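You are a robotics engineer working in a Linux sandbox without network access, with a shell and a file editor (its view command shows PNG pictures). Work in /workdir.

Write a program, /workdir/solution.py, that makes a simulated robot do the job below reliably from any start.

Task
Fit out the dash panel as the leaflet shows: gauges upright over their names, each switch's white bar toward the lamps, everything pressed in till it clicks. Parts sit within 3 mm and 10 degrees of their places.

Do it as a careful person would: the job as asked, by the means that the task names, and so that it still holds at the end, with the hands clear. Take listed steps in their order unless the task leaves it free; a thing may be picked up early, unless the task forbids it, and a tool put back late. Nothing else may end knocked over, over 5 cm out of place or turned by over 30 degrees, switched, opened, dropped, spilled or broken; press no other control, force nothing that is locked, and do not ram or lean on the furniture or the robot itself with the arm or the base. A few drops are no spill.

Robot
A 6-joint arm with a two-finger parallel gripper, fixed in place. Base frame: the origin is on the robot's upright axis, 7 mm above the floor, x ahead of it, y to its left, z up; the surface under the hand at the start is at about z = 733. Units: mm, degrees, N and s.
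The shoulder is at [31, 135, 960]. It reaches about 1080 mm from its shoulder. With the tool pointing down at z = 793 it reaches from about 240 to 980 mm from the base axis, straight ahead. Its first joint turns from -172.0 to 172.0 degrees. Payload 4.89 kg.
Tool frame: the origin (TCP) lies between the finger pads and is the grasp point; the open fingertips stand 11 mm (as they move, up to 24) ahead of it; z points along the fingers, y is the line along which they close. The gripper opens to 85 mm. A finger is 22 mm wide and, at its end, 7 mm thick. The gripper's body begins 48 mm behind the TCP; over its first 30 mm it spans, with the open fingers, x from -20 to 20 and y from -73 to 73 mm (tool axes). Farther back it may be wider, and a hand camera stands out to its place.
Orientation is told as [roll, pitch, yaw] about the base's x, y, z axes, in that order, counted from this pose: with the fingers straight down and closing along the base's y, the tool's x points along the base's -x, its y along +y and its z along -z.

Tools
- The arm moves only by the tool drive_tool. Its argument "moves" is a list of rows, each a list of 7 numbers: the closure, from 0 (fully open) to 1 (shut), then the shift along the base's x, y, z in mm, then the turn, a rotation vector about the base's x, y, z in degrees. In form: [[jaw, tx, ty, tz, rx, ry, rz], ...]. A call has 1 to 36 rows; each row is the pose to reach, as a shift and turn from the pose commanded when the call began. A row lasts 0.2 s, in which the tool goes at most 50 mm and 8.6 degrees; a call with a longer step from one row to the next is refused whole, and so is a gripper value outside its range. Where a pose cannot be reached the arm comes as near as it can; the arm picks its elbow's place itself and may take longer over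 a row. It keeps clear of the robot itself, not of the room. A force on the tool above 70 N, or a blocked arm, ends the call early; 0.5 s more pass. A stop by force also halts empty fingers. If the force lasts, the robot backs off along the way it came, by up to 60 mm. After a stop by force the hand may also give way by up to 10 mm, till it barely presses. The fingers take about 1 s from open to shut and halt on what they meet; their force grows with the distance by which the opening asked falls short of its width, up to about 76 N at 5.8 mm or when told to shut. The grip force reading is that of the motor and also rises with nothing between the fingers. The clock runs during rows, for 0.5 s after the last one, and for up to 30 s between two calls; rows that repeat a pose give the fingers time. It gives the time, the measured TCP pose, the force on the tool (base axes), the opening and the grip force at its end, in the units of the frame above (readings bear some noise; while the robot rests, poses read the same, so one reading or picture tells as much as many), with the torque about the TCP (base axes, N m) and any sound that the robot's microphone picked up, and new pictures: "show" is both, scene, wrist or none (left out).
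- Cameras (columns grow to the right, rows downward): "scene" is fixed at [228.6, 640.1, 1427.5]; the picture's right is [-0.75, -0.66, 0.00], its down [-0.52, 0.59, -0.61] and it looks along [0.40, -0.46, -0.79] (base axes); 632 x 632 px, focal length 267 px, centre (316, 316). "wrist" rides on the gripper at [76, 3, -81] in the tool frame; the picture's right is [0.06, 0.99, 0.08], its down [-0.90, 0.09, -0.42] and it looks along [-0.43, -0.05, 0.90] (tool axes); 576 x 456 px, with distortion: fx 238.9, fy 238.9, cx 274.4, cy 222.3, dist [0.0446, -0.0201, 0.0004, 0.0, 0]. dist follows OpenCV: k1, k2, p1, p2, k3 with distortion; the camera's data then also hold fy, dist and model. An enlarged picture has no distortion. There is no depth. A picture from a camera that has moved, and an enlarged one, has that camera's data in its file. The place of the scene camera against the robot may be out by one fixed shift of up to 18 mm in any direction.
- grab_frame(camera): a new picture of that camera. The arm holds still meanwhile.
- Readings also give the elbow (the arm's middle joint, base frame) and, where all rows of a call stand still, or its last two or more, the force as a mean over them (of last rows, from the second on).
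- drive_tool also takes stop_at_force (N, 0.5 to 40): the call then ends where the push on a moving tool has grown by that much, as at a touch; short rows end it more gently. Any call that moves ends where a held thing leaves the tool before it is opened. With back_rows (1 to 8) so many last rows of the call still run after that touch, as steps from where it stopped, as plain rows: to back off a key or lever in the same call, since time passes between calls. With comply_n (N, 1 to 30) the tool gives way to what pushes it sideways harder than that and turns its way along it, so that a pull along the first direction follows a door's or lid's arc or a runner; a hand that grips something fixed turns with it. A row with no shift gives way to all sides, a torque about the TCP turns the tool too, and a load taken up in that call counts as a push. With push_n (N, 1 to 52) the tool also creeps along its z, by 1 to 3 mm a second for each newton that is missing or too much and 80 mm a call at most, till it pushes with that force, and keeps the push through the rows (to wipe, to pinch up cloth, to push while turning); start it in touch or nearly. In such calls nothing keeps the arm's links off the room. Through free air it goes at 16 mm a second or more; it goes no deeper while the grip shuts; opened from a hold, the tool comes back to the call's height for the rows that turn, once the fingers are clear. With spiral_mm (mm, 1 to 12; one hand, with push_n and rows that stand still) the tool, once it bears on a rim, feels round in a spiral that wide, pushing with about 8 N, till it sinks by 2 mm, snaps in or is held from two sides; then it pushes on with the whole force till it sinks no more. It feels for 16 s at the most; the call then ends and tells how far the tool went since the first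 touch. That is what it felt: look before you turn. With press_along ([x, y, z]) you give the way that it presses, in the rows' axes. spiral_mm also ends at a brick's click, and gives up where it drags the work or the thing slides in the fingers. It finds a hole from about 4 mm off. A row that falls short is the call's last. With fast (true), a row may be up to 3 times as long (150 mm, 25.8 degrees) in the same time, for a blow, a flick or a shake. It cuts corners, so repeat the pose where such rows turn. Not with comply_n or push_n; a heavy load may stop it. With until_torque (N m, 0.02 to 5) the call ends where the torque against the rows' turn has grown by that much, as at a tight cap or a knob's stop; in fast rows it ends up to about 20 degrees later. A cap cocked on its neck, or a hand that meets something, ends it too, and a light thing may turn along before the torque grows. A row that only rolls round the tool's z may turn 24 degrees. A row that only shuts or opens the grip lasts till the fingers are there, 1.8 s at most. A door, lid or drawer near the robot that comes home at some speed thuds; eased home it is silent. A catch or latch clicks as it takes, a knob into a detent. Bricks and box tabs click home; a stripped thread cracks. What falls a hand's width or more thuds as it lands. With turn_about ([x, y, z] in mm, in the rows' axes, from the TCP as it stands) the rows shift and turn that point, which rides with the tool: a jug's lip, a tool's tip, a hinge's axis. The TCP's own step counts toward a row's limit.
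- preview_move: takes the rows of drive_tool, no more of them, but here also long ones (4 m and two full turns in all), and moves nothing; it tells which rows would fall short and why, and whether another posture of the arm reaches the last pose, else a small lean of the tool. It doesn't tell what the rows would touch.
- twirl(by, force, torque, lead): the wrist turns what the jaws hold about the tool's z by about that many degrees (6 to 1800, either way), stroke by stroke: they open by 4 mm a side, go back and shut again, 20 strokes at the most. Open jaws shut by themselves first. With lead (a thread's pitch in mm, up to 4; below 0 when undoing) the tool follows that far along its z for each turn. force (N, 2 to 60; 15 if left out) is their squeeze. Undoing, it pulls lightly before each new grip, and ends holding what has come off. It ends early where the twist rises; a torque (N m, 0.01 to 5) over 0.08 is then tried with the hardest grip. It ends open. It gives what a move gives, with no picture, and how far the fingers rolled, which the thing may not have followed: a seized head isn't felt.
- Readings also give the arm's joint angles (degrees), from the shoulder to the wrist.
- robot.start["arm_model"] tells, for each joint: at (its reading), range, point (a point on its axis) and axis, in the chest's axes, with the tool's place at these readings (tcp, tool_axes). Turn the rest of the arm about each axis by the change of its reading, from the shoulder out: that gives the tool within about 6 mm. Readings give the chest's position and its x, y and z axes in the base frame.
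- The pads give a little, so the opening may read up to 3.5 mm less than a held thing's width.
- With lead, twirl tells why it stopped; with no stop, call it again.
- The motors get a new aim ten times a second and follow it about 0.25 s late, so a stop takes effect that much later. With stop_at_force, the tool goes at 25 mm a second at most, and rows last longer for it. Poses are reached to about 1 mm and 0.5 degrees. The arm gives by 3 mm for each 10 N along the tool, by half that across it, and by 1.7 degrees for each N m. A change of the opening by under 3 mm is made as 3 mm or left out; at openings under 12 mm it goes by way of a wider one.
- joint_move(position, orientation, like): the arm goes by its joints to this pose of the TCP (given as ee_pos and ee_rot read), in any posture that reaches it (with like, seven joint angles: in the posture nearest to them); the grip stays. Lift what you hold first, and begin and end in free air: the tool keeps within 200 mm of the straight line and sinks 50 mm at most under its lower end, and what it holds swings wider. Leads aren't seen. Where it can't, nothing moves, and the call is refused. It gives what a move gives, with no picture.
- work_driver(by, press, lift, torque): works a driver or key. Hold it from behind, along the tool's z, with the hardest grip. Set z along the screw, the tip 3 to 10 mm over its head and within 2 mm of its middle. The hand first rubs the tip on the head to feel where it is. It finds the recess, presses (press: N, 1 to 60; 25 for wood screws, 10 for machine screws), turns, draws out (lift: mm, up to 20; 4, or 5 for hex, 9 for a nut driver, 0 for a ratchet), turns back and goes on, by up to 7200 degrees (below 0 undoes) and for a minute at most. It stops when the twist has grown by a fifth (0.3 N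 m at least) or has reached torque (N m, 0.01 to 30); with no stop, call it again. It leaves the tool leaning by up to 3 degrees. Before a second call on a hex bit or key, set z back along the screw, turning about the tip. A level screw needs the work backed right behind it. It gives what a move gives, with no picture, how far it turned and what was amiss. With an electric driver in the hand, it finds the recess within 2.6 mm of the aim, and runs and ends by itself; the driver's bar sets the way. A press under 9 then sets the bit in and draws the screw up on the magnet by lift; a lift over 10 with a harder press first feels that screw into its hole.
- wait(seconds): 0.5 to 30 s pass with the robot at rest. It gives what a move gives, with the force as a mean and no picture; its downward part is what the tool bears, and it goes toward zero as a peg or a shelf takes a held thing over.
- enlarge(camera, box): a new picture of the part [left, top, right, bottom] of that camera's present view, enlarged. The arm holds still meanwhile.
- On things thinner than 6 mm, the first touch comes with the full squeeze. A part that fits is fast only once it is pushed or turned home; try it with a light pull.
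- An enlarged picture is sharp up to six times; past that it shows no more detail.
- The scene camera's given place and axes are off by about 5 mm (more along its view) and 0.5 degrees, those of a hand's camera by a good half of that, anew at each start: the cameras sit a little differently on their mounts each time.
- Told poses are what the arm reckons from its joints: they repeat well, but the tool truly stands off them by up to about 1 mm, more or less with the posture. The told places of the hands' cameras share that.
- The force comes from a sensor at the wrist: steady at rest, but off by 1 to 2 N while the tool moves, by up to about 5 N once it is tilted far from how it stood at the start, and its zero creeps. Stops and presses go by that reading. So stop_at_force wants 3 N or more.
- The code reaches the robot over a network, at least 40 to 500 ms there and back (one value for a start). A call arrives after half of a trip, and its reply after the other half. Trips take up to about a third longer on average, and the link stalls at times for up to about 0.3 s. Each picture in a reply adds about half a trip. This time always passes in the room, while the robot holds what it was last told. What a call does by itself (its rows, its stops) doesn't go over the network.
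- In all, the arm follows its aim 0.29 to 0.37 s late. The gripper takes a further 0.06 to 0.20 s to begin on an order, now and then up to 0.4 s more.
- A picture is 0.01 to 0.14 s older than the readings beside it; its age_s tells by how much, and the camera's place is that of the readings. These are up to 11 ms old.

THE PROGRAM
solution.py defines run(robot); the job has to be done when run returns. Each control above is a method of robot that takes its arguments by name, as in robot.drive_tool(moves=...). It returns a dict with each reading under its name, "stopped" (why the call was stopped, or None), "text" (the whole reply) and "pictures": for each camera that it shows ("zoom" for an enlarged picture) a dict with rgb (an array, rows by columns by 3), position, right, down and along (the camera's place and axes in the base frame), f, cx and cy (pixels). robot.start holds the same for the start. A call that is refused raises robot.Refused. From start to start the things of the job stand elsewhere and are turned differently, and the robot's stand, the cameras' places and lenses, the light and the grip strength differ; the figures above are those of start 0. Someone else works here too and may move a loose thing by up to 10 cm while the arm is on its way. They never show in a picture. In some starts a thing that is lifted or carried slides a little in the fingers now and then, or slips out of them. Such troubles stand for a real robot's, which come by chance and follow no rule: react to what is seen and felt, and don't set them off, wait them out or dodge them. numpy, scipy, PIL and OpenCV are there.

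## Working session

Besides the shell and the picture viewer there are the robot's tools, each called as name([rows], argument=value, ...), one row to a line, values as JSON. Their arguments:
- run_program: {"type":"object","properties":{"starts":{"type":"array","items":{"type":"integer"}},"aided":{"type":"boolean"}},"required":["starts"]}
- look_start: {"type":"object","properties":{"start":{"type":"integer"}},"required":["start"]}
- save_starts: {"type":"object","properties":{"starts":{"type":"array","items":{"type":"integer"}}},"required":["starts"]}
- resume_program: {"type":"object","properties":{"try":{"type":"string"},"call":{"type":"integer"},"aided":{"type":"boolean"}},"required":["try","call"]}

Start 0 reads:
time: 0.0
ee_pos: [488.8, 230.7, 1091.7]
ee_rot: [0.0, -0.1, 0.0]
wrist_force: [0.0, 0.0, 0.0]
torque: [0.0, 0.0, 0.0]
finger_gap: 85.2
grasp_force: 0.0
joint angles: [12.3, -2.8, 0.0, 100.3, 97.5, 90.0, 12.3]
elbow: [37.9, 2.1, 1383.9]
chest position: [0.1, 0.1, 960.0]
chest axes: [[1.0, 0.0, 0.0], [0.0, 1.0, 0.0], [0.0, 0.0, 1.0]]
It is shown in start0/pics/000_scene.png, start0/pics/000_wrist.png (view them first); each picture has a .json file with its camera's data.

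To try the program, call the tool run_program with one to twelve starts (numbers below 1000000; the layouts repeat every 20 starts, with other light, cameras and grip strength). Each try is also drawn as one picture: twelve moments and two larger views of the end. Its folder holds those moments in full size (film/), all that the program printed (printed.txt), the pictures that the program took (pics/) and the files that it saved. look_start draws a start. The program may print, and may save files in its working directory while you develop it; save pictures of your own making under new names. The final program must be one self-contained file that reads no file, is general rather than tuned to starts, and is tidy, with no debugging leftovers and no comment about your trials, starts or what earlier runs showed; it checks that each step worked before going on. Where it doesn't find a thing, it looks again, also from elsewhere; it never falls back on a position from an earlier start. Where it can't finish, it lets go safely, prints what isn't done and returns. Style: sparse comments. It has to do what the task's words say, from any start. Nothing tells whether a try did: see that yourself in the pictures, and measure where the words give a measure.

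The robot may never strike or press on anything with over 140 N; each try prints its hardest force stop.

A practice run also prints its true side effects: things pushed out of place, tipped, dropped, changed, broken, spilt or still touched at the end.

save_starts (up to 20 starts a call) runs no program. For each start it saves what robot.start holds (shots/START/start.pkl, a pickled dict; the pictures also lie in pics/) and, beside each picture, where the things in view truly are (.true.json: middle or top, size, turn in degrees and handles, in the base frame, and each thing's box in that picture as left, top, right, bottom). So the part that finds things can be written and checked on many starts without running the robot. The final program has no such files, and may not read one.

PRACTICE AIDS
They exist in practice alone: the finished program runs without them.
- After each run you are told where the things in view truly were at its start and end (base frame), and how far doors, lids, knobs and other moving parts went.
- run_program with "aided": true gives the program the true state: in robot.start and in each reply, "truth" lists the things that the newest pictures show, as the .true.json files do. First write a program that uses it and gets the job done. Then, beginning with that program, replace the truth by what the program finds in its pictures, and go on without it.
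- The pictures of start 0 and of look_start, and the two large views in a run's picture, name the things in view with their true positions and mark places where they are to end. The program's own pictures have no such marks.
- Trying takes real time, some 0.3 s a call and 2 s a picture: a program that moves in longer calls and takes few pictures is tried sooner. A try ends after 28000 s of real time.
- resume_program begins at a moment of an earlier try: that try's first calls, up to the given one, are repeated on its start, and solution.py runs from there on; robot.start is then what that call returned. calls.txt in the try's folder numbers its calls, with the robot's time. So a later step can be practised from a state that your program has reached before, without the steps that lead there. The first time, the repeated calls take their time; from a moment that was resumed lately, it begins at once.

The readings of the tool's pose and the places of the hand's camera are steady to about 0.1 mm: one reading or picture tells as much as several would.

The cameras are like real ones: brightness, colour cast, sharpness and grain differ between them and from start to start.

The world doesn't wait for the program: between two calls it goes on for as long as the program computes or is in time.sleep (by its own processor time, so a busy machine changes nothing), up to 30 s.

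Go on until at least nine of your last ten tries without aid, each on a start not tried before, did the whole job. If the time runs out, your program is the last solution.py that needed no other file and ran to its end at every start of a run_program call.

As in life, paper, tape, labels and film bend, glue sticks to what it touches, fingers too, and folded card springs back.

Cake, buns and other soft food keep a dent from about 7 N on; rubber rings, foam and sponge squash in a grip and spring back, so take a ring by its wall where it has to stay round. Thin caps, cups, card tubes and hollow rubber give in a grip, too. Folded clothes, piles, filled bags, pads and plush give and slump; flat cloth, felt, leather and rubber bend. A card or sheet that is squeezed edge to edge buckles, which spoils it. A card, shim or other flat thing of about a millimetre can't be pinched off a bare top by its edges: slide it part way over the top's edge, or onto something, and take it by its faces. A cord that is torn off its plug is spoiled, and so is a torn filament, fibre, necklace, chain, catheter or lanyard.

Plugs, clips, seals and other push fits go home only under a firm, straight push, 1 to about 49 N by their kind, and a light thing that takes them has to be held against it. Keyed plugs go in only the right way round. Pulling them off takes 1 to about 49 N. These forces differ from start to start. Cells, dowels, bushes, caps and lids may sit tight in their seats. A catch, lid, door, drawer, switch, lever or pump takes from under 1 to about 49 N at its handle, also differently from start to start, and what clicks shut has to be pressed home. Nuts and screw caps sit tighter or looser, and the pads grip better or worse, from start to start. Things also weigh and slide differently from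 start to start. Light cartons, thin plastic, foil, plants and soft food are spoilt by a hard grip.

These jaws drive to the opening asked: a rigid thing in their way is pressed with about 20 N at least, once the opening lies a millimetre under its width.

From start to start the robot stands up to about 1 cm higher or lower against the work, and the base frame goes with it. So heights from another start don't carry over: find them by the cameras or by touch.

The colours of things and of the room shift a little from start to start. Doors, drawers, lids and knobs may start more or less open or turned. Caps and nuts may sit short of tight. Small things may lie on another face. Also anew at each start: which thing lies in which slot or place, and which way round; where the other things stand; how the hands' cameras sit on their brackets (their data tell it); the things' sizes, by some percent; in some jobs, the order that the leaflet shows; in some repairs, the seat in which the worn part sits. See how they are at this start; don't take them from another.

```bash
cd /workdir; ls -laR . | head -50; cat start0/pics/*.json; nproc; python3 -V; pip list 2>/dev/null
```

```text
.:
total 16
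drwxr-xr-x  4 agent agent 4096 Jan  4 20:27 .
drwxr-xr-x 22 root  root  4096 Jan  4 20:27 ..
drwxr-xr-x  2 agent agent 4096 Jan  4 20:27 pics
drwxr-xr-x  3 agent agent 4096 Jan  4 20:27 start0

./pics:
total 8
drwxr-xr-x 2 agent agent 4096 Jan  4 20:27 .
drwxr-xr-x 4 agent agent 4096 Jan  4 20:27 ..

./start0:
total 12
drwxr-xr-x 3 agent agent 4096 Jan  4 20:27 .
drwxr-xr-x 4 agent agent 4096 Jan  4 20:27 ..
drwxr-xr-x 2 agent agent 4096 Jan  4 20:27 pics

./start0/pics:
total 900
drwxr-xr-x 2 agent agent   4096 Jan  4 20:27 .
drwxr-xr-x 3 agent agent   4096 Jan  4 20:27 ..
-rw-r--r-- 1 agent agent    196 Jan  1  1970 000_scene.json
-rw-r--r-- 1 agent agent 595243 Jan  1  1970 000_scene.png
-rw-r--r-- 1 agent agent    268 Jan  1  1970 000_wrist.json
-rw-r--r-- 1 agent agent 304432 Jan  1  1970 000_wrist.png
{"position": [228.6, 640.1, 1427.5], "right": [-0.7504, -0.661, 0.0], "down": [-0.5239, 0.5947, -0.6098], "along": [0.4031, -0.4576, -0.7925], "f": 267.3, "cx": 316.0, "cy": 316.0, "age_s": 0.036}{"position": [413.3, 234.1, 1173.0], "right": [-0.0629, 0.9947, -0.0815], "down": [0.9, 0.0918, 0.426], "along": [0.4313, -0.0465, -0.901], "f": 238.9, "cx": 274.4, "cy": 222.3, "fy": 238.9, "dist": [0.0446, -0.0201, 0.0004, 0.0, 0], "model": "radial", "age_s": 0.028}2
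Python 3.13.15
```

View /workdir/start0/pics/000_scene.png

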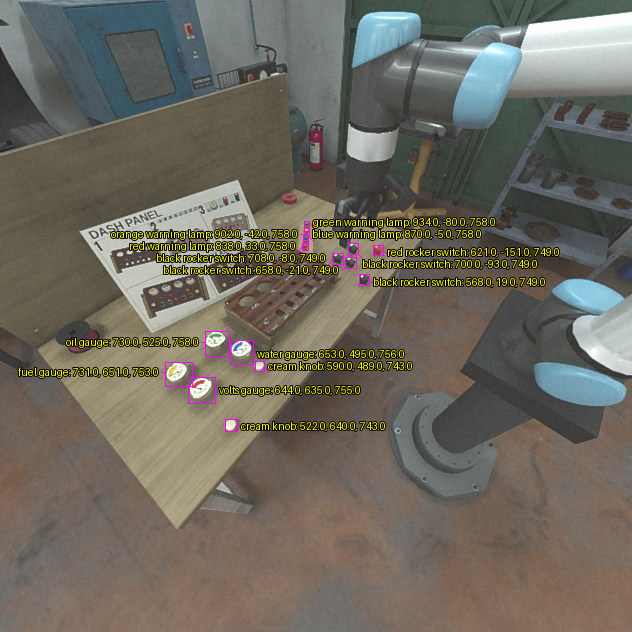

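View /workdir/start0/pics/000_wrist.png

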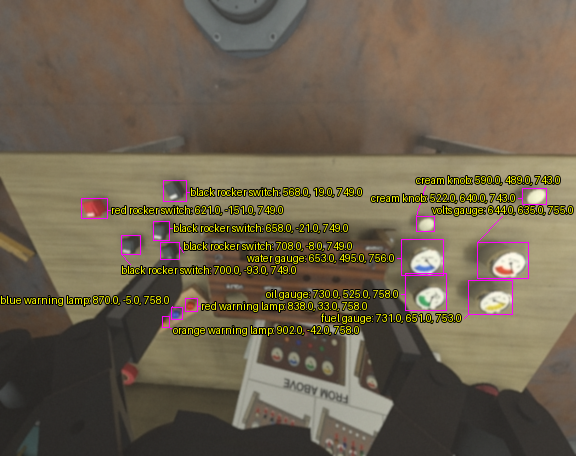

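save_starts(starts=[0,1,2,3,4,5,6,7,8,9])

```text
shots/0: start.pkl, pics/000_scene.true.json, pics/000_wrist.true.json
shots/1: start.pkl, pics/000_scene.true.json, pics/000_wrist.true.json
shots/2: start.pkl, pics/000_scene.true.json, pics/000_wrist.true.json
shots/3: start.pkl, pics/000_scene.true.json, pics/000_wrist.true.json
shots/4: start.pkl, pics/000_scene.true.json, pics/000_wrist.true.json
shots/5: start.pkl, pics/000_scene.true.json, pics/000_wrist.true.json
shots/6: start.pkl, pics/000_scene.true.json, pics/000_wrist.true.json
shots/7: start.pkl, pics/000_scene.true.json, pics/000_wrist.true.json
shots/8: start.pkl, pics/000_scene.true.json, pics/000_wrist.true.json
shots/9: start.pkl, pics/000_scene.true.json, pics/000_wrist.true.json
```

```bash
cd /workdir; ls -R shots | head -30; cat shots/0/pics/*scene.true.json; python3 -c "
import pickle
d=pickle.load(open('shots/0/start.pkl','rb'))
for k,v in d.items():
    if k=='pictures':
        for c,p in v.items(): print(c,{a:(b if a!='rgb' else b.shape) for a,b in p.items()})
    else: print(k,v)
import cv2,scipy,numpy;print(cv2.__version__,scipy.__version__,numpy.__version__)
"; free -g
```

```text
shots:
0
1
2
3
4
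5
6
7
8
9

shots/0:
pics
start.pkl

shots/0/pics:
000_scene.json
000_scene.png
000_scene.true.json
000_wrist.json
000_wrist.png
000_wrist.true.json

shots/1:
pics
start.pkl

shots/1/pics:
000_scene.json
{"time_s": 0.0, "things": [{"name": "fuel gauge", "centre": [731.0, 651.0, 753.0], "size": [57.0, 57.0, 40.0], "yaw": -59.0, "tilt": 0, "foot_top_z": [733.0, 772.0], "box": [165, 362, 192, 386]}, {"name": "oil gauge", "centre": [730.0, 525.0, 758.0], "size": [57.0, 57.0, 52.0], "yaw": -132.0, "tilt": 0, "foot_top_z": [733.0, 784.0], "box": [205, 331, 229, 356]}, {"name": "water gauge", "centre": [653.0, 495.0, 756.0], "size": [57.0, 57.0, 48.0], "yaw": -83.0, "tilt": 0, "foot_top_z": [733.0, 780.0], "box": [230, 340, 253, 364]}, {"name": "volts gauge", "centre": [644.0, 635.0, 755.0], "size": [57.0, 57.0, 44.0], "yaw": -104.0, "tilt": 0, "foot_top_z": [733.0, 776.0], "box": [188, 377, 215, 403]}, {"name": "green warning lamp", "centre": [934.0, -80.0, 758.0], "size": [21.0, 21.0, 36.0], "yaw": 153.0, "tilt": 0, "foot_top_z": [740.0, 776.0], "box": [304, 221, 309, 228]}, {"name": "red warning lamp", "centre": [838.0, 33.0, 758.0], "size": [21.0, 21.0, 36.0], "yaw": -36.0, "tilt": 0, "foot_top_z": [740.0, 776.0], "box": [302, 243, 308, 250]}, {"name": "blue warning lamp", "centre": [870.0, -5.0, 758.0], "size": [21.0, 21.0, 36.0], "yaw": 79.0, "tilt": 0, "foot_top_z": [740.0, 776.0], "box": [303, 235, 308, 242]}, {"name": "orange warning lamp", "centre": [902.0, -42.0, 758.0], "size": [21.0, 21.0, 36.0], "yaw": -100.0, "tilt": 0, "foot_top_z": [740.0, 776.0], "box": [304, 228, 309, 235]}, {"name": "black rocker switch", "centre": [708.0, -8.0, 749.0], "size": [24.0, 33.0, 33.0], "yaw": -77.0, "tilt": 0, "foot_top_z": [733.0, 766.0], "box": [332, 253, 343, 264]}, {"name": "black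 rocker switch", "centre": [700.0, -93.0, 749.0], "size": [24.0, 33.0, 33.0], "yaw": -96.0, "tilt": 0, "foot_top_z": [733.0, 766.0], "box": [348, 243, 358, 254]}, {"name": "red rocker switch", "centre": [621.0, -151.0, 749.0], "size": [24.0, 33.0, 33.0], "yaw": -76.0, "tilt": 0, "foot_top_z": [733.0, 766.0], "box": [373, 245, 383, 255]}, {"name": "black rocker switch", "centre": [658.0, -21.0, 749.0], "size": [24.0, 33.0, 33.0], "yaw": -95.0, "tilt": 0, "foot_top_z": [733.0, 766.0], "box": [345, 257, 356, 268]}, {"name": "black rocker switch", "centre": [568.0, 19.0, 749.0], "size": [24.0, 33.0, 33.0], "yaw": -64.0, "tilt": 0, "foot_top_z": [733.0, 766.0], "box": [359, 274, 369, 285]}, {"name": "cream knob", "centre": [590.0, 489.0, 743.0], "size": [26.0, 26.0, 21.0], "yaw": -39.0, "tilt": 0, "foot_top_z": [733.0, 753.0], "box": [255, 361, 264, 371]}, {"name": "cream knob", "centre": [522.0, 640.0, 743.0], "size": [26.0, 26.0, 21.0], "yaw": -75.0, "tilt": 0, "foot_top_z": [733.0, 753.0], "box": [225, 419, 237, 431]}]}stopped None
text time: 0.0
ee_pos: [488.8, 230.7, 1091.7]
ee_rot: [0.0, -0.1, 0.0]
wrist_force: [0.0, 0.0, 0.0]
torque: [0.0, 0.0, 0.0]
finger_gap: 85.2
grasp_force: 0.0
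joint angles: [12.3, -2.8, 0.0, 100.3, 97.5, 90.0, 12.3]
elbow: [37.9, 2.1, 1383.9]
chest position: [0.1, 0.1, 960.0]
chest axes: [[1.0, 0.0, 0.0], [0.0, 1.0, 0.0], [0.0, 0.0, 1.0]]
time 0.0
ee_pos [488.8, 230.7, 1091.7]
ee_rot [0.0, -0.1, 0.0]
wrist_force [0.0, 0.0, 0.0]
torque [0.0, 0.0, 0.0]
finger_gap 85.2
grasp_force 0.0
joint angles [12.3, -2.8, 0.0, 100.3, 97.5, 90.0, 12.3]
elbow [37.9, 2.1, 1383.9]
chest position [0.1, 0.1, 960.0]
chest axes [[1.0, 0.0, 0.0], [0.0, 1.0, 0.0], [0.0, 0.0, 1.0]]
scene {'position': array([ 228.6,  640.1, 1427.5]), 'right': array([-0.7504, -0.661 ,  0.    ]), 'down': array([-0.5239,  0.5947, -0.6098]), 'along': array([ 0.4031, -0.4576, -0.7925]), 'f': 267.3, 'cx': 316.0, 'cy': 316.0, 'age_s': 0.036, 'rgb': (632, 632, 3)}
wrist {'position': array([ 413.3,  234.1, 1173. ]), 'right': array([-0.0629,  0.9947, -0.0815]), 'down': array([0.9   , 0.0918, 0.426 ]), 'along': array([ 0.4313, -0.0465, -0.901 ]), 'f': 238.9, 'cx': 274.4, 'cy': 222.3, 'fy': 238.9, 'dist': array([ 0.0446, -0.0201,  0.0004,  0.    ,  0.    ]), 'model': 'radial', 'age_s': 0.028, 'rgb': (456, 576, 3)}
arm_model {'at': [12.3, -2.83, 0.0, 100.3, 97.53, 90.0, 12.31], 'range': [[-170.0, 170.0], [-95.0, 112.0], [0.0, 0.0], [2.0, 164.0], [-66.0, 273.0], [-170.0, 170.0], [-175.0, 175.0]], 'point': [[60.0, 0.0, 0.0], [30.6, 134.8, 0.0], [30.6, 134.8, 0.0], [38.0, 2.4, 424.5], [417.8, 85.2, 373.5], [390.7, 209.3, 373.5], [488.5, 230.6, 273.7]], 'axis': [[0.0, 0.0, 1.0], [-0.2131, 0.977, 0.0], [0.0, 0.0, 0.0], [-0.2131, 0.977, 0.0], [0.2131, -0.977, 0.0], [-0.977, -0.2131, -0.0011], [0.0011, 0.0002, -1.0]], 'slides': [False, False, False, False, False, False, False], 'tcp': [488.7, 230.6, 131.6], 'tool_axes': [[-1.0, 0.0002, -0.0011], [0.0002, 1.0, 0.0002], [0.0011, 0.0002, -1.0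]]}
4.12.0 1.16.1 2.3.5
               total        used        free      shared  buff/cache   available
Mem:               3           0           3           0           0           3
Swap:              0           0           0
```

save_starts(starts=[10,11,12,13,14,15,16,17,18,19])

```text
shots/10: start.pkl, pics/000_scene.true.json, pics/000_wrist.true.json
shots/11: start.pkl, pics/000_scene.true.json, pics/000_wrist.true.json
shots/12: start.pkl, pics/000_scene.true.json, pics/000_wrist.true.json
shots/13: start.pkl, pics/000_scene.true.json, pics/000_wrist.true.json
shots/14: start.pkl, pics/000_scene.true.json, pics/000_wrist.true.json
shots/15: start.pkl, pics/000_scene.true.json, pics/000_wrist.true.json
shots/16: start.pkl, pics/000_scene.true.json, pics/000_wrist.true.json
shots/17: start.pkl, pics/000_scene.true.json, pics/000_wrist.true.json
shots/18: start.pkl, pics/000_scene.true.json, pics/000_wrist.true.json
shots/19: start.pkl, pics/000_scene.true.json, pics/000_wrist.true.json
```

```bash
cd /workdir; mkdir -p v; cat > mont.py <<'E'
import pickle,numpy as np,cv2,sys
def mont(ims,cols,fn,scale=1):
    h=max(i.shape[0] for i in ims);w=max(i.shape[1] for i in ims)
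    rows=(len(ims)+cols-1)//cols
    M=np.zeros((rows*h,cols*w,3),np.uint8)
    for k,i in enumerate(ims):
        if i.ndim==2:i=np.dstack([i]*3)
        M[k//cols*h:k//cols*h+i.shape[0],k%cols*w:k%cols*w+i.shape[1]]=i
    if scale!=1:M=cv2.resize(M,None,fx=scale,fy=scale,interpolation=cv2.INTER_AREA if scale<1 else cv2.INTER_CUBIC)
    cv2.imwrite(fn,M[...,::-1])
E
python3 -c "
from mont import *
S=[pickle.load(open(f'shots/{i}/start.pkl','rb')) for i in range(20)]
mont([s['pictures']['scene']['rgb'] for s in S[:6]],3,'v/a.png')
mont([s['pictures']['wrist']['rgb'] for s in S[:9]],3,'v/b.png')
for s in S: print(s['ee_pos'],s['ee_rot'],s['pictures']['scene']['position'],s['pictures']['scene']['f'],s['pictures']['scene']['rgb'].shape,s['pictures']['wrist']['f'],s['pictures']['wrist']['rgb'].shape,s['pictures']['wrist']['position']-s['ee_pos'],s['pictures']['wrist']['along'])
"
```

```text
[488.8, 230.7, 1091.7] [0.0, -0.1, 0.0] [ 228.6  640.1 1427.5] 267.3 (632, 632, 3) 238.9 (456, 576, 3) [-75.5   3.4  81.3] [ 0.4313 -0.0465 -0.901 ]
[636.4, 51.2, 1047.3] [-0.2, -0.1, 0.1] [  63.3  497.2 1442.2] 271.3 (632, 632, 3) 257.0 (456, 576, 3) [-83.8   2.6  87.2] [ 0.4219 -0.0432 -0.9056]
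[596.7, -95.6, 1108.2] [0.0, 0.0, 0.0] [ 232.   639.4 1430. ] 292.5 (632, 632, 3) 248.5 (456, 576, 3) [-75.    3.2  83.4] [ 0.463   0.0167 -0.8862]
[507.8, -292.4, 1072.4] [0.0, 0.0, 0.0] [ 233.3  488.7 1445.6] 257.1 (632, 632, 3) 204.1 (456, 576, 3) [-75.6  -2.6  87.1] [ 0.4805 -0.0444 -0.8758]
[558.9, 44.4, 1065.8] [0.0, 0.0, 0.0] [ 234.5  642.1 1441.4] 236.2 (632, 632, 3) 218.5 (456, 576, 3) [-75.5  -4.   86.9] [ 0.3885  0.0674 -0.919 ]
[606.9, 57.9, 1090.4] [0.0, -0.1, 0.0] [  68.2  495.9 1432. ] 280.3 (632, 632, 3) 212.0 (456, 576, 3) [-74.8   0.1  82.7] [ 0.3717 -0.0238 -0.928 ]
[301.5, 313.4, 1098.4] [0.0, 0.0, 0.0] [ 403.8  487.7 1267.1] 267.7 (632, 632, 3) 219.7 (456, 576, 3) [-74.9  -4.2  84.5] [ 0.4657  0.059  -0.8829]
[414.3, 449.1, 1027.3] [0.0, 0.0, 0.0] [  59.4 -485.4 1448.2] 257.2 (632, 632, 3) 220.9 (456, 576, 3) [-74.8  -2.3  86.6] [ 0.5029 -0.0283 -0.8639]
[291.1, -570.8, 1029.5] [0.0, 0.0, 0.0] [ 402.3 -644.8 1431.6] 299.0 (632, 632, 3) 283.2 (456, 576, 3) [-74.4  -0.3  84.3] [ 0.3934 -0.0651 -0.9171]
[543.6, 134.2, 1041.9] [-0.1, -0.1, 0.0] [  67.9  495.7 1278. ] 257.4 (632, 632, 3) 264.1 (456, 576, 3) [-81.7   6.1  83.1] [ 0.5071  0.0138 -0.8618]
[369.1, -224.8, 1102.4] [0.0, 0.0, 0.0] [ 229.3  489.5 1434.6] 301.8 (632, 632, 3) 244.2 (456, 576, 3) [-82.9   0.9  84.9] [ 0.3703  0.047  -0.9277]
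[463.8, 164.5, 1125.3] [0.0, 0.0, 0.1] [  66.4  493.6 1444.5] 292.6 (632, 632, 3) 220.7 (456, 576, 3) [-76.1   0.   86.4] [ 0.4853 -0.0119 -0.8742]
[473.9, -292.9, 1097.3] [0.0, -0.1, 0.1] [  62.5  637.8 1434.5] 307.8 (632, 632, 3) 225.4 (456, 576, 3) [-80.1   5.9  84.8] [ 0.3838 -0.0484 -0.9221]
[367.0, 407.9, 1073.8] [0.0, 0.0, 0.0] [ 405.7 -634.6 1439.2] 312.4 (632, 632, 3) 231.0 (456, 576, 3) [-77.    4.4  86.8] [ 0.4432 -0.0469 -0.8952]
[462.4, 302.2, 1068.0] [0.0, 0.2, 0.0] [ 233.3  492.4 1278.1] 314.2 (632, 632, 3) 244.6 (456, 576, 3) [-79.3   0.4  82.4] [ 0.4451  0.0464 -0.8943]
[433.0, -124.6, 1013.8] [0.0, 0.0, 0.0] [  66.6  491.3 1433.4] 284.2 (632, 632, 3) 263.5 (456, 576, 3) [-78.5  -5.6  82.2] [ 0.4826  0.0452 -0.8747]
[547.3, -122.7, 1120.8] [0.0, -0.1, 0.0] [ 409.5  638.  1439.9] 306.6 (632, 632, 3) 267.4 (456, 576, 3) [-80.1   2.4  82.5] [ 0.4978  0.0685 -0.8646]
[440.5, -13.8, 1021.2] [-0.1, -0.1, 0.1] [ 405.8 -485.  1279.3] 288.7 (632, 632, 3) 245.8 (456, 576, 3) [-82.2  -0.4  81.3] [ 0.3754 -0.0605 -0.9249]
[367.9, 409.9, 1030.5] [0.0, 0.0, 0.0] [ 405.   492.2 1422.6] 263.0 (632, 632, 3) 273.1 (456, 576, 3) [-75.6   4.3  84.5] [ 0.4809  0.0493 -0.8754]
[431.0, 364.7, 1046.1] [0.0, 0.0, 0.0] [  67.5  491.1 1277.3] 250.2 (632, 632, 3) 257.3 (456, 576, 3) [-77.9   4.7  85.8] [ 0.4917  0.0089 -0.8707]
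```

View /workdir/v/a.png

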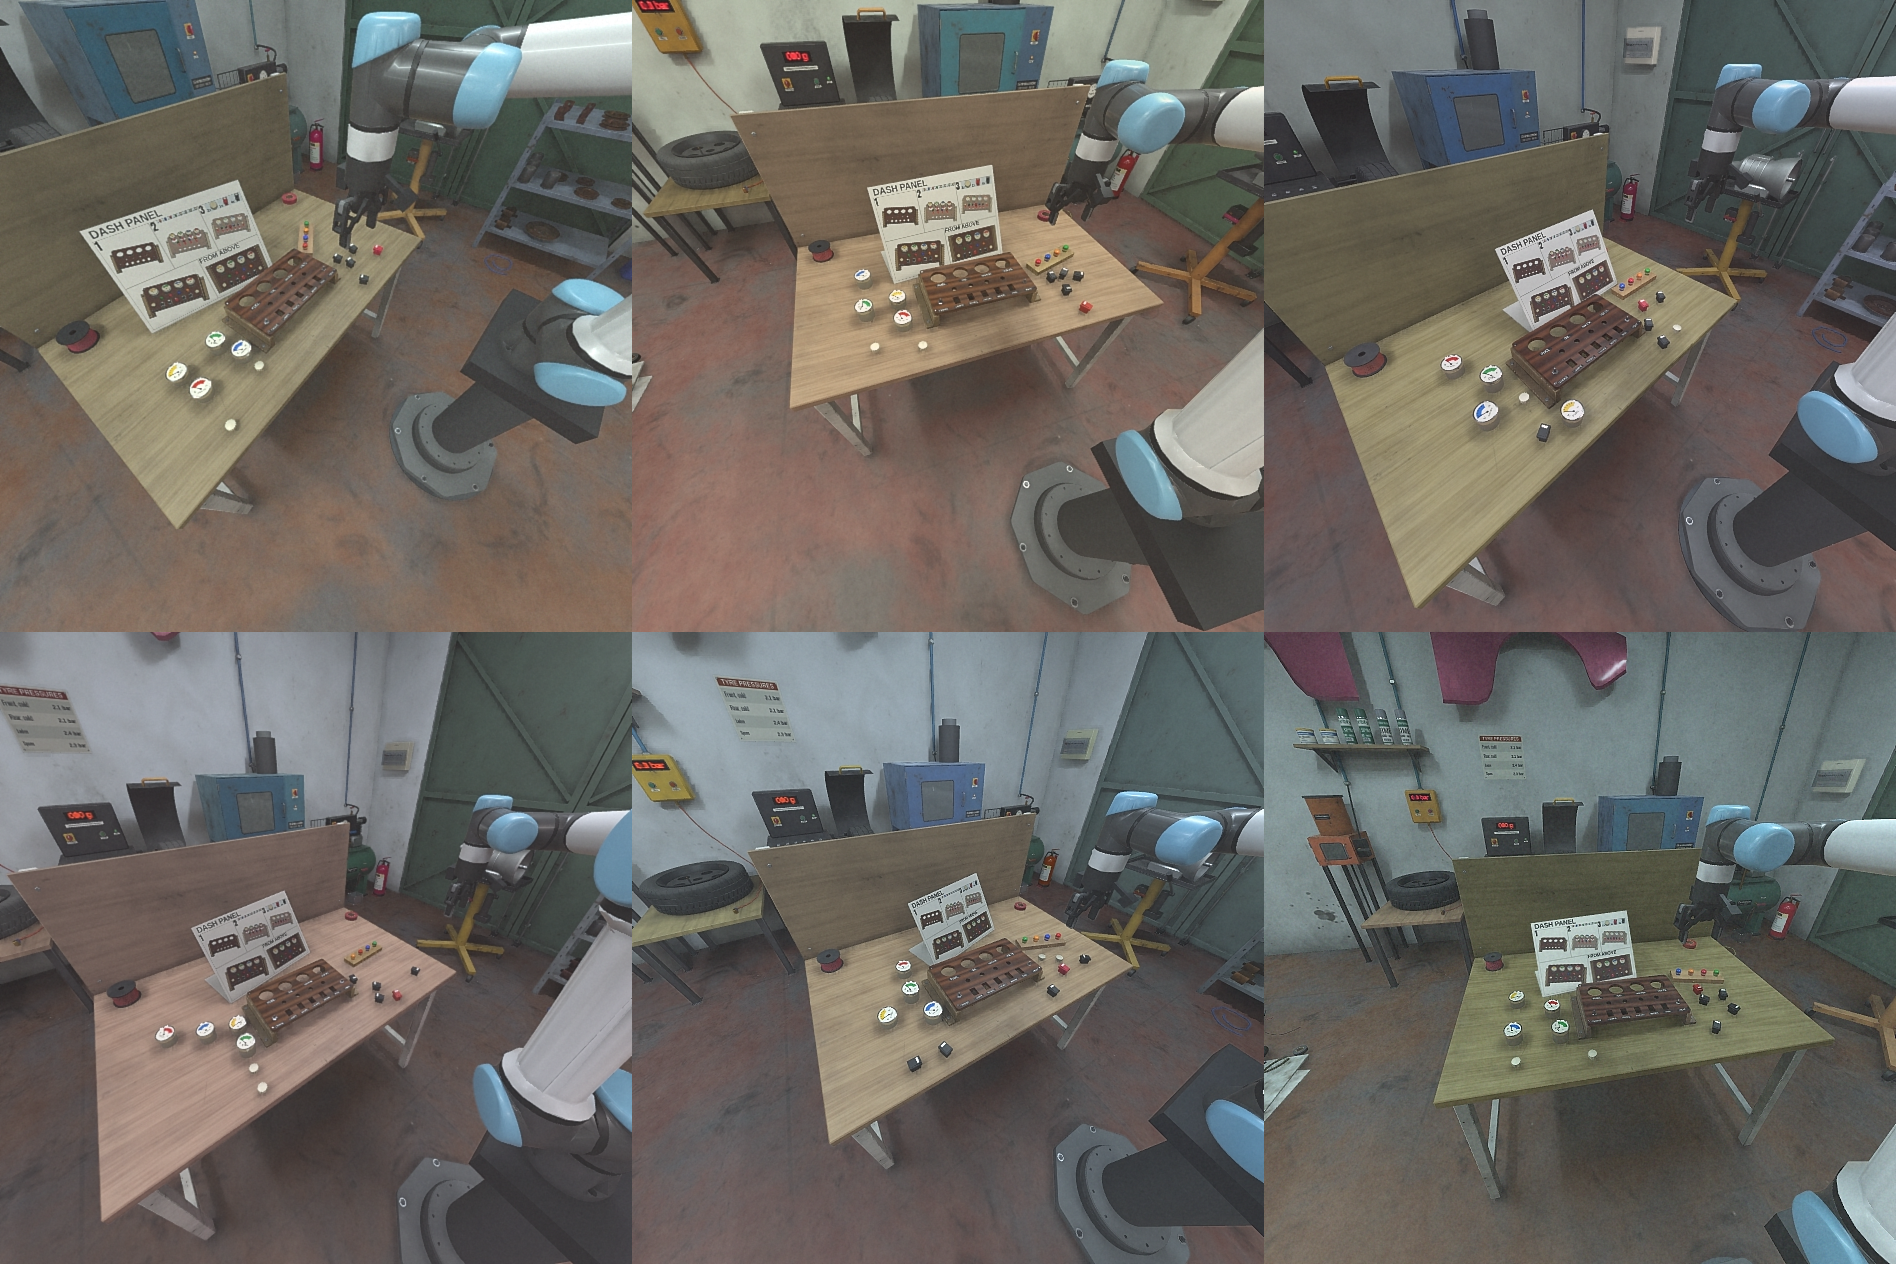

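View /workdir/v/b.png

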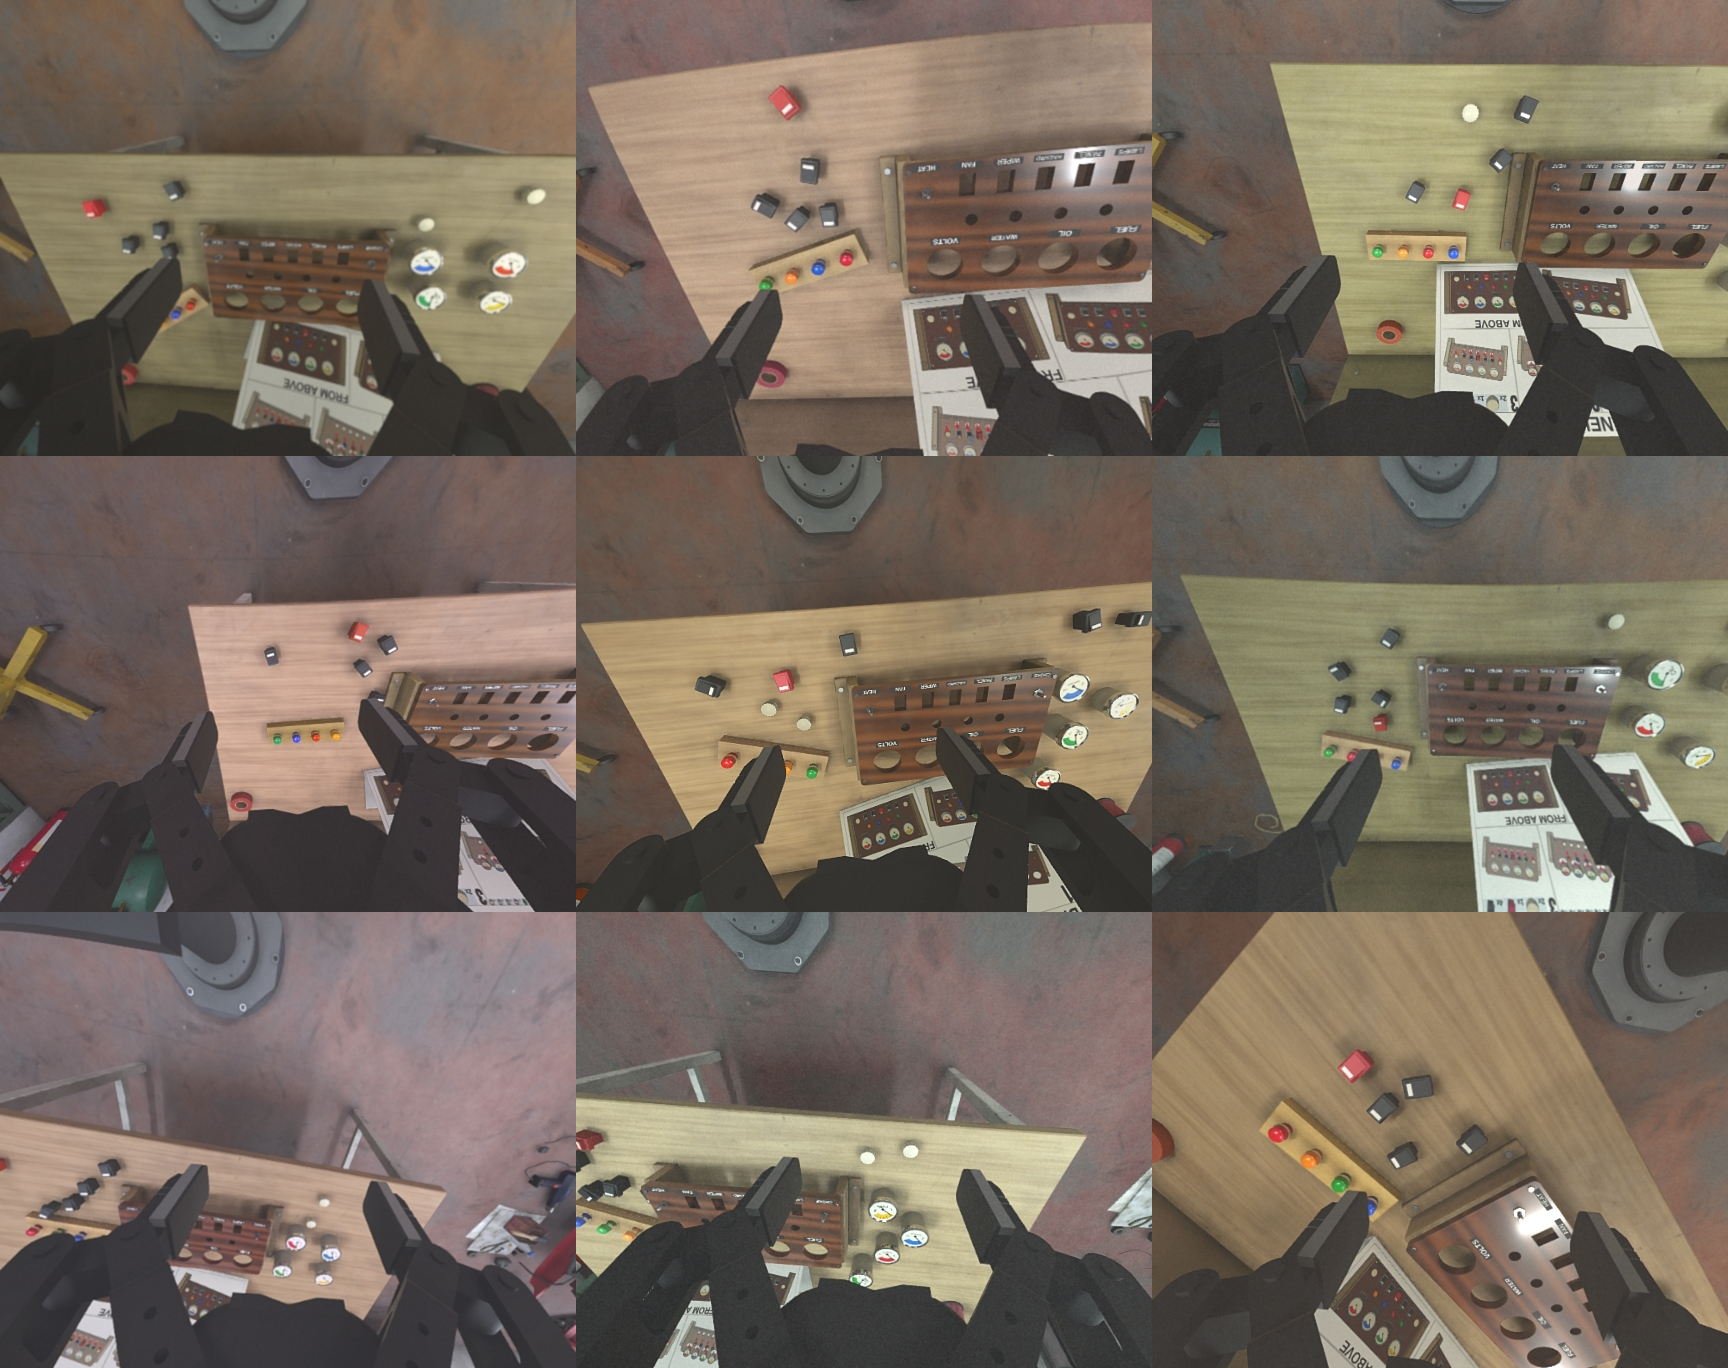

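```bash
cd /workdir; python3 -c "
from mont import *
import json
S=[pickle.load(open(f'shots/{i}/start.pkl','rb')) for i in range(20)]
mont([s['pictures']['scene']['rgb'] for s in S[6:20]],4,'v/a.png',0.78)
for i in range(20):
    T=json.load(open(f'shots/{i}/pics/000_scene.true.json'))
    print(i,[k for k in T if k not in('things','time_s')],len(T['things']))
    if i in(1,2,6,8,13):
      for t in T['things']: print('   ',t['name'],t['centre'],t['size'],t['yaw'],t['tilt'],t['foot_top_z'])
    else:
      print('   ',[(t['name'][:3],t['size'][0],t['size'][2],t['tilt']) for t in T['things'] if t['name'][:3] in ('fue','gre','cre') or t['tilt']],T['things'][0]['foot_top_z'])
"
```

```text
0 [] 15
    [('fue', 57.0, 40.0, 0), ('gre', 21.0, 36.0, 0), ('cre', 26.0, 21.0, 0), ('cre', 26.0, 21.0, 0)] [733.0, 772.0]
1 [] 16
    fuel gauge [705.0, 528.0, 767.0] [58.0, 58.0, 41.0] -86.0 0 [747.0, 787.0]
    oil gauge [675.0, 634.0, 773.0] [58.0, 58.0, 53.0] -141.0 0 [747.0, 799.0]
    water gauge [823.0, 636.0, 771.0] [58.0, 58.0, 49.0] -53.0 0 [746.0, 795.0]
    volts gauge [610.0, 520.0, 769.0] [58.0, 58.0, 45.0] -116.0 0 [746.0, 791.0]
    green warning lamp [832.0, -137.0, 773.0] [21.0, 21.0, 36.0] 0.0 0 [755.0, 791.0]
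    red warning lamp [775.0, 3.0, 773.0] [21.0, 21.0, 36.0] -118.0 0 [755.0, 791.0]
    blue warning lamp [794.0, -44.0, 773.0] [21.0, 21.0, 36.0] -6.0 0 [755.0, 791.0]
    orange warning lamp [813.0, -90.0, 773.0] [21.0, 21.0, 36.0] 34.0 0 [755.0, 791.0]
    black rocker switch [706.0, -22.0, 763.0] [24.0, 34.0, 34.0] -84.0 0 [746.0, 780.0]
    black rocker switch [713.0, -73.0, 763.0] [24.0, 34.0, 34.0] -133.0 0 [746.0, 780.0]
    red rocker switch [550.0, -68.0, 763.0] [24.0, 34.0, 34.0] -53.0 0 [746.0, 780.0]
    black rocker switch [637.0, -45.0, 763.0] [24.0, 34.0, 34.0] 82.0 0 [746.0, 780.0]
    black rocker switch [691.0, -119.0, 763.0] [24.0, 34.0, 34.0] 148.0 0 [746.0, 780.0]
    cream knob [514.0, 475.0, 757.0] [26.0, 26.0, 21.0] -97.0 0 [747.0, 768.0]
    cream knob [538.0, 611.0, 757.0] [26.0, 26.0, 21.0] -103.0 0 [747.0, 768.0]
    lamp block [804.0, -67.0, 757.0] [201.0, 60.0, 20.0] -68.0 0 [746.0, 767.0]
2 [] 16
    fuel gauge [532.0, 410.0, 752.0] [60.0, 60.0, 42.0] -85.0 0 [731.0, 773.0]
    oil gauge [750.0, 511.0, 758.0] [60.0, 60.0, 54.0] -104.0 0 [731.0, 785.0]
    water gauge [662.0, 574.0, 756.0] [60.0, 60.0, 50.0] -47.0 0 [731.0, 781.0]
    volts gauge [864.0, 573.0, 754.0] [60.0, 60.0, 46.0] -121.0 0 [731.0, 777.0]
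    green warning lamp [806.0, -218.0, 758.0] [22.0, 22.0, 37.0] 138.0 0 [740.0, 777.0]
    red warning lamp [803.0, -115.0, 758.0] [22.0, 22.0, 37.0] -113.0 0 [740.0, 777.0]
    blue warning lamp [802.0, -64.0, 758.0] [22.0, 22.0, 37.0] -108.0 0 [740.0, 777.0]
    orange warning lamp [805.0, -167.0, 758.0] [22.0, 22.0, 37.0] -74.0 0 [740.0, 777.0]
    black rocker switch [534.0, 36.0, 749.0] [25.0, 35.0, 34.0] -107.0 0 [731.0, 766.0]
    black rocker switch [679.0, -141.0, 749.0] [25.0, 35.0, 34.0] -118.0 0 [731.0, 766.0]
    red rocker switch [690.0, -55.0, 749.0] [25.0, 35.0, 34.0] -107.0 0 [731.0, 766.0]
    black rocker switch [540.0, 492.0, 749.0] [25.0, 35.0, 34.0] -146.0 0 [731.0, 766.0]
    black rocker switch [614.0, 8.0, 749.0] [25.0, 35.0, 34.0] -128.0 0 [731.0, 766.0]
    cream knob [542.0, -51.0, 742.0] [27.0, 27.0, 22.0] -93.0 0 [731.0, 753.0]
    cream knob [653.0, 474.0, 742.0] [27.0, 27.0, 22.0] -135.0 0 [731.0, 753.0]
    lamp block [804.0, -141.0, 742.0] [206.0, 62.0, 21.0] -89.0 0 [731.0, 752.0]
3 [] 16
    [('fue', 54.0, 38.0, 0), ('gre', 20.0, 34.0, 0), ('cre', 24.0, 20.0, 0), ('cre', 24.0, 20.0, 0)] [747.0, 785.0]
4 [] 16
    [('fue', 63.0, 44.0, 0), ('gre', 23.0, 39.0, 0), ('cre', 28.0, 23.0, 0), ('cre', 28.0, 23.0, 0)] [741.0, 785.0]
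5 [] 15
    [('fue', 58.0, 41.0, 0), ('gre', 21.0, 36.0, 0), ('cre', 26.0, 21.0, 0), ('cre', 26.0, 21.0, 0)] [730.0, 771.0]
6 [] 15
    fuel gauge [898.0, 478.0, 752.0] [58.0, 58.0, 41.0] -82.0 0 [732.0, 773.0]
    oil gauge [854.0, 347.0, 758.0] [58.0, 58.0, 53.0] -131.0 0 [732.0, 785.0]
    water gauge [772.0, 475.0, 756.0] [58.0, 58.0, 49.0] -118.0 0 [732.0, 781.0]
    volts gauge [744.0, 374.0, 754.0] [58.0, 58.0, 45.0] -138.0 0 [732.0, 777.0]
    green warning lamp [775.0, -234.0, 758.0] [21.0, 21.0, 36.0] -152.0 0 [740.0, 776.0]
    red warning lamp [766.0, -283.0, 758.0] [21.0, 21.0, 36.0] -89.0 0 [740.0, 776.0]
    blue warning lamp [783.0, -185.0, 758.0] [21.0, 21.0, 36.0] 146.0 0 [740.0, 776.0]
    orange warning lamp [792.0, -135.0, 758.0] [21.0, 21.0, 36.0] 34.0 0 [740.0, 776.0]
    black rocker switch [676.0, -177.0, 749.0] [24.0, 34.0, 34.0] -84.0 0 [732.0, 766.0]
    black rocker switch [706.0, -239.0, 749.0] [24.0, 34.0, 34.0] -120.0 0 [732.0, 766.0]
    red rocker switch [587.0, -312.0, 749.0] [24.0, 34.0, 34.0] -106.0 0 [732.0, 766.0]
    black rocker switch [624.0, -131.0, 749.0] [24.0, 34.0, 34.0] -85.0 0 [732.0, 766.0]
    black rocker switch [565.0, -71.0, 749.0] [24.0, 34.0, 34.0] -81.0 0 [732.0, 766.0]
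    cream knob [617.0, 433.0, 743.0] [26.0, 26.0, 21.0] -90.0 0 [732.0, 753.0]
    cream knob [697.0, 410.0, 743.0] [26.0, 26.0, 21.0] -97.0 0 [732.0, 753.0]
7 [] 15
    [('fue', 62.0, 43.0, 0), ('gre', 23.0, 39.0, 0), ('cre', 28.0, 23.0, 0), ('cre', 28.0, 23.0, 0)] [747.0, 790.0]
8 [] 16
    fuel gauge [659.0, -230.0, 760.0] [62.0, 62.0, 43.0] -76.0 0 [739.0, 782.0]
    oil gauge [819.0, -328.0, 767.0] [62.0, 62.0, 56.0] 169.0 0 [739.0, 795.0]
    water gauge [955.0, -412.0, 765.0] [62.0, 62.0, 52.0] -171.0 0 [739.0, 791.0]
    volts gauge [889.0, -147.0, 762.0] [62.0, 62.0, 48.0] -139.0 0 [739.0, 786.0]
    green warning lamp [447.0, -756.0, 767.0] [23.0, 23.0, 39.0] -168.0 0 [747.0, 786.0]
    red warning lamp [374.0, -834.0, 767.0] [23.0, 23.0, 39.0] 87.0 0 [747.0, 786.0]
    blue warning lamp [483.0, -717.0, 767.0] [23.0, 23.0, 39.0] 105.0 0 [747.0, 786.0]
    orange warning lamp [410.0, -795.0, 767.0] [23.0, 23.0, 39.0] 108.0 0 [747.0, 786.0]
    black rocker switch [401.0, -666.0, 757.0] [26.0, 36.0, 36.0] -150.0 0 [739.0, 774.0]
    black rocker switch [331.0, -691.0, 757.0] [26.0, 36.0, 36.0] -135.0 0 [739.0, 774.0]
    red rocker switch [279.0, -723.0, 757.0] [26.0, 36.0, 36.0] -138.0 0 [739.0, 774.0]
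    black rocker switch [368.0, -570.0, 757.0] [26.0, 36.0, 36.0] -135.0 0 [739.0, 774.0]
    black rocker switch [299.0, -644.0, 757.0] [26.0, 36.0, 36.0] -169.0 0 [739.0, 774.0]
    cream knob [778.0, -231.0, 750.0] [28.0, 28.0, 23.0] -125.0 0 [739.0, 761.0]
    cream knob [708.0, -174.0, 750.0] [28.0, 28.0, 23.0] -155.0 0 [739.0, 761.0]
    lamp block [428.0, -775.0, 749.0] [214.0, 64.0, 21.0] -133.0 0 [739.0, 760.0]
9 [] 15
    [('fue', 54.0, 37.0, 0), ('gre', 20.0, 33.0, 0), ('cre', 24.0, 20.0, 0), ('cre', 24.0, 20.0, 0)] [738.0, 776.0]
10 [] 15
    [('fue', 55.0, 38.0, 0), ('gre', 20.0, 34.0, 0), ('cre', 25.0, 20.0, 0), ('cre', 25.0, 20.0, 0)] [740.0, 778.0]
11 [] 15
    [('fue', 61.0, 43.0, 0), ('gre', 22.0, 38.0, 0), ('cre', 27.0, 22.0, 0), ('cre', 27.0, 22.0, 0)] [743.0, 786.0]
12 [] 14
    [('fue', 56.0, 39.0, 0), ('gre', 21.0, 35.0, 0), ('cre', 25.0, 20.0, 0), ('cre', 25.0, 20.0, 0)] [736.0, 775.0]
13 [] 15
    fuel gauge [689.0, 502.0, 761.0] [56.0, 56.0, 39.0] -69.0 0 [742.0, 781.0]
    oil gauge [796.0, 342.0, 767.0] [56.0, 56.0, 51.0] -122.0 0 [742.0, 792.0]
    water gauge [833.0, 467.0, 765.0] [56.0, 56.0, 47.0] -62.0 0 [742.0, 788.0]
    volts gauge [677.0, 411.0, 763.0] [56.0, 56.0, 43.0] -99.0 0 [742.0, 785.0]
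    green warning lamp [767.0, -223.0, 767.0] [20.0, 20.0, 35.0] 69.0 0 [749.0, 784.0]
    red warning lamp [759.0, -270.0, 767.0] [20.0, 20.0, 35.0] -127.0 0 [749.0, 784.0]
    blue warning lamp [750.0, -317.0, 767.0] [20.0, 20.0, 35.0] 178.0 0 [749.0, 784.0]
    orange warning lamp [776.0, -175.0, 767.0] [20.0, 20.0, 35.0] 54.0 0 [749.0, 784.0]
    black rocker switch [693.0, -128.0, 758.0] [23.0, 33.0, 32.0] -70.0 0 [742.0, 774.0]
    black rocker switch [670.0, -190.0, 758.0] [23.0, 33.0, 32.0] -81.0 0 [742.0, 774.0]
    red rocker switch [558.0, 452.0, 758.0] [23.0, 33.0, 32.0] -3.0 0 [742.0, 774.0]
    black rocker switch [549.0, -47.0, 758.0] [23.0, 33.0, 32.0] -47.0 0 [742.0, 774.0]
    black rocker switch [679.0, -328.0, 758.0] [23.0, 33.0, 32.0] 110.0 0 [742.0, 774.0]
    cream knob [536.0, 324.0, 752.0] [25.0, 25.0, 20.0] -105.0 0 [742.0, 762.0]
    cream knob [604.0, -217.0, 752.0] [25.0, 25.0, 20.0] -80.0 0 [742.0, 762.0]
14 [] 15
    [('fue', 54.0, 38.0, 0), ('gre', 20.0, 34.0, 0), ('cre', 24.0, 20.0, 0), ('cre', 24.0, 20.0, 0)] [742.0, 780.0]
15 [] 16
    [('fue', 56.0, 39.0, 0), ('gre', 21.0, 35.0, 0), ('cre', 25.0, 21.0, 0), ('cre', 25.0, 21.0, 0)] [733.0, 772.0]
16 [] 16
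    [('fue', 57.0, 40.0, 0), ('gre', 21.0, 36.0, 0), ('cre', 26.0, 21.0, 0), ('cre', 26.0, 21.0, 0)] [743.0, 783.0]
17 [] 15
    [('fue', 57.0, 40.0, 0), ('gre', 21.0, 36.0, 0), ('cre', 26.0, 21.0, 0), ('cre', 26.0, 21.0, 0)] [742.0, 782.0]
18 [] 15
    [('fue', 56.0, 39.0, 0), ('gre', 21.0, 35.0, 0), ('cre', 25.0, 20.0, 0), ('cre', 25.0, 20.0, 0)] [730.0, 770.0]
19 [] 15
    [('fue', 55.0, 38.0, 0), ('gre', 20.0, 34.0, 0), ('cre', 24.0, 20.0, 0), ('cre', 24.0, 20.0, 0)] [735.0, 773.0]
```

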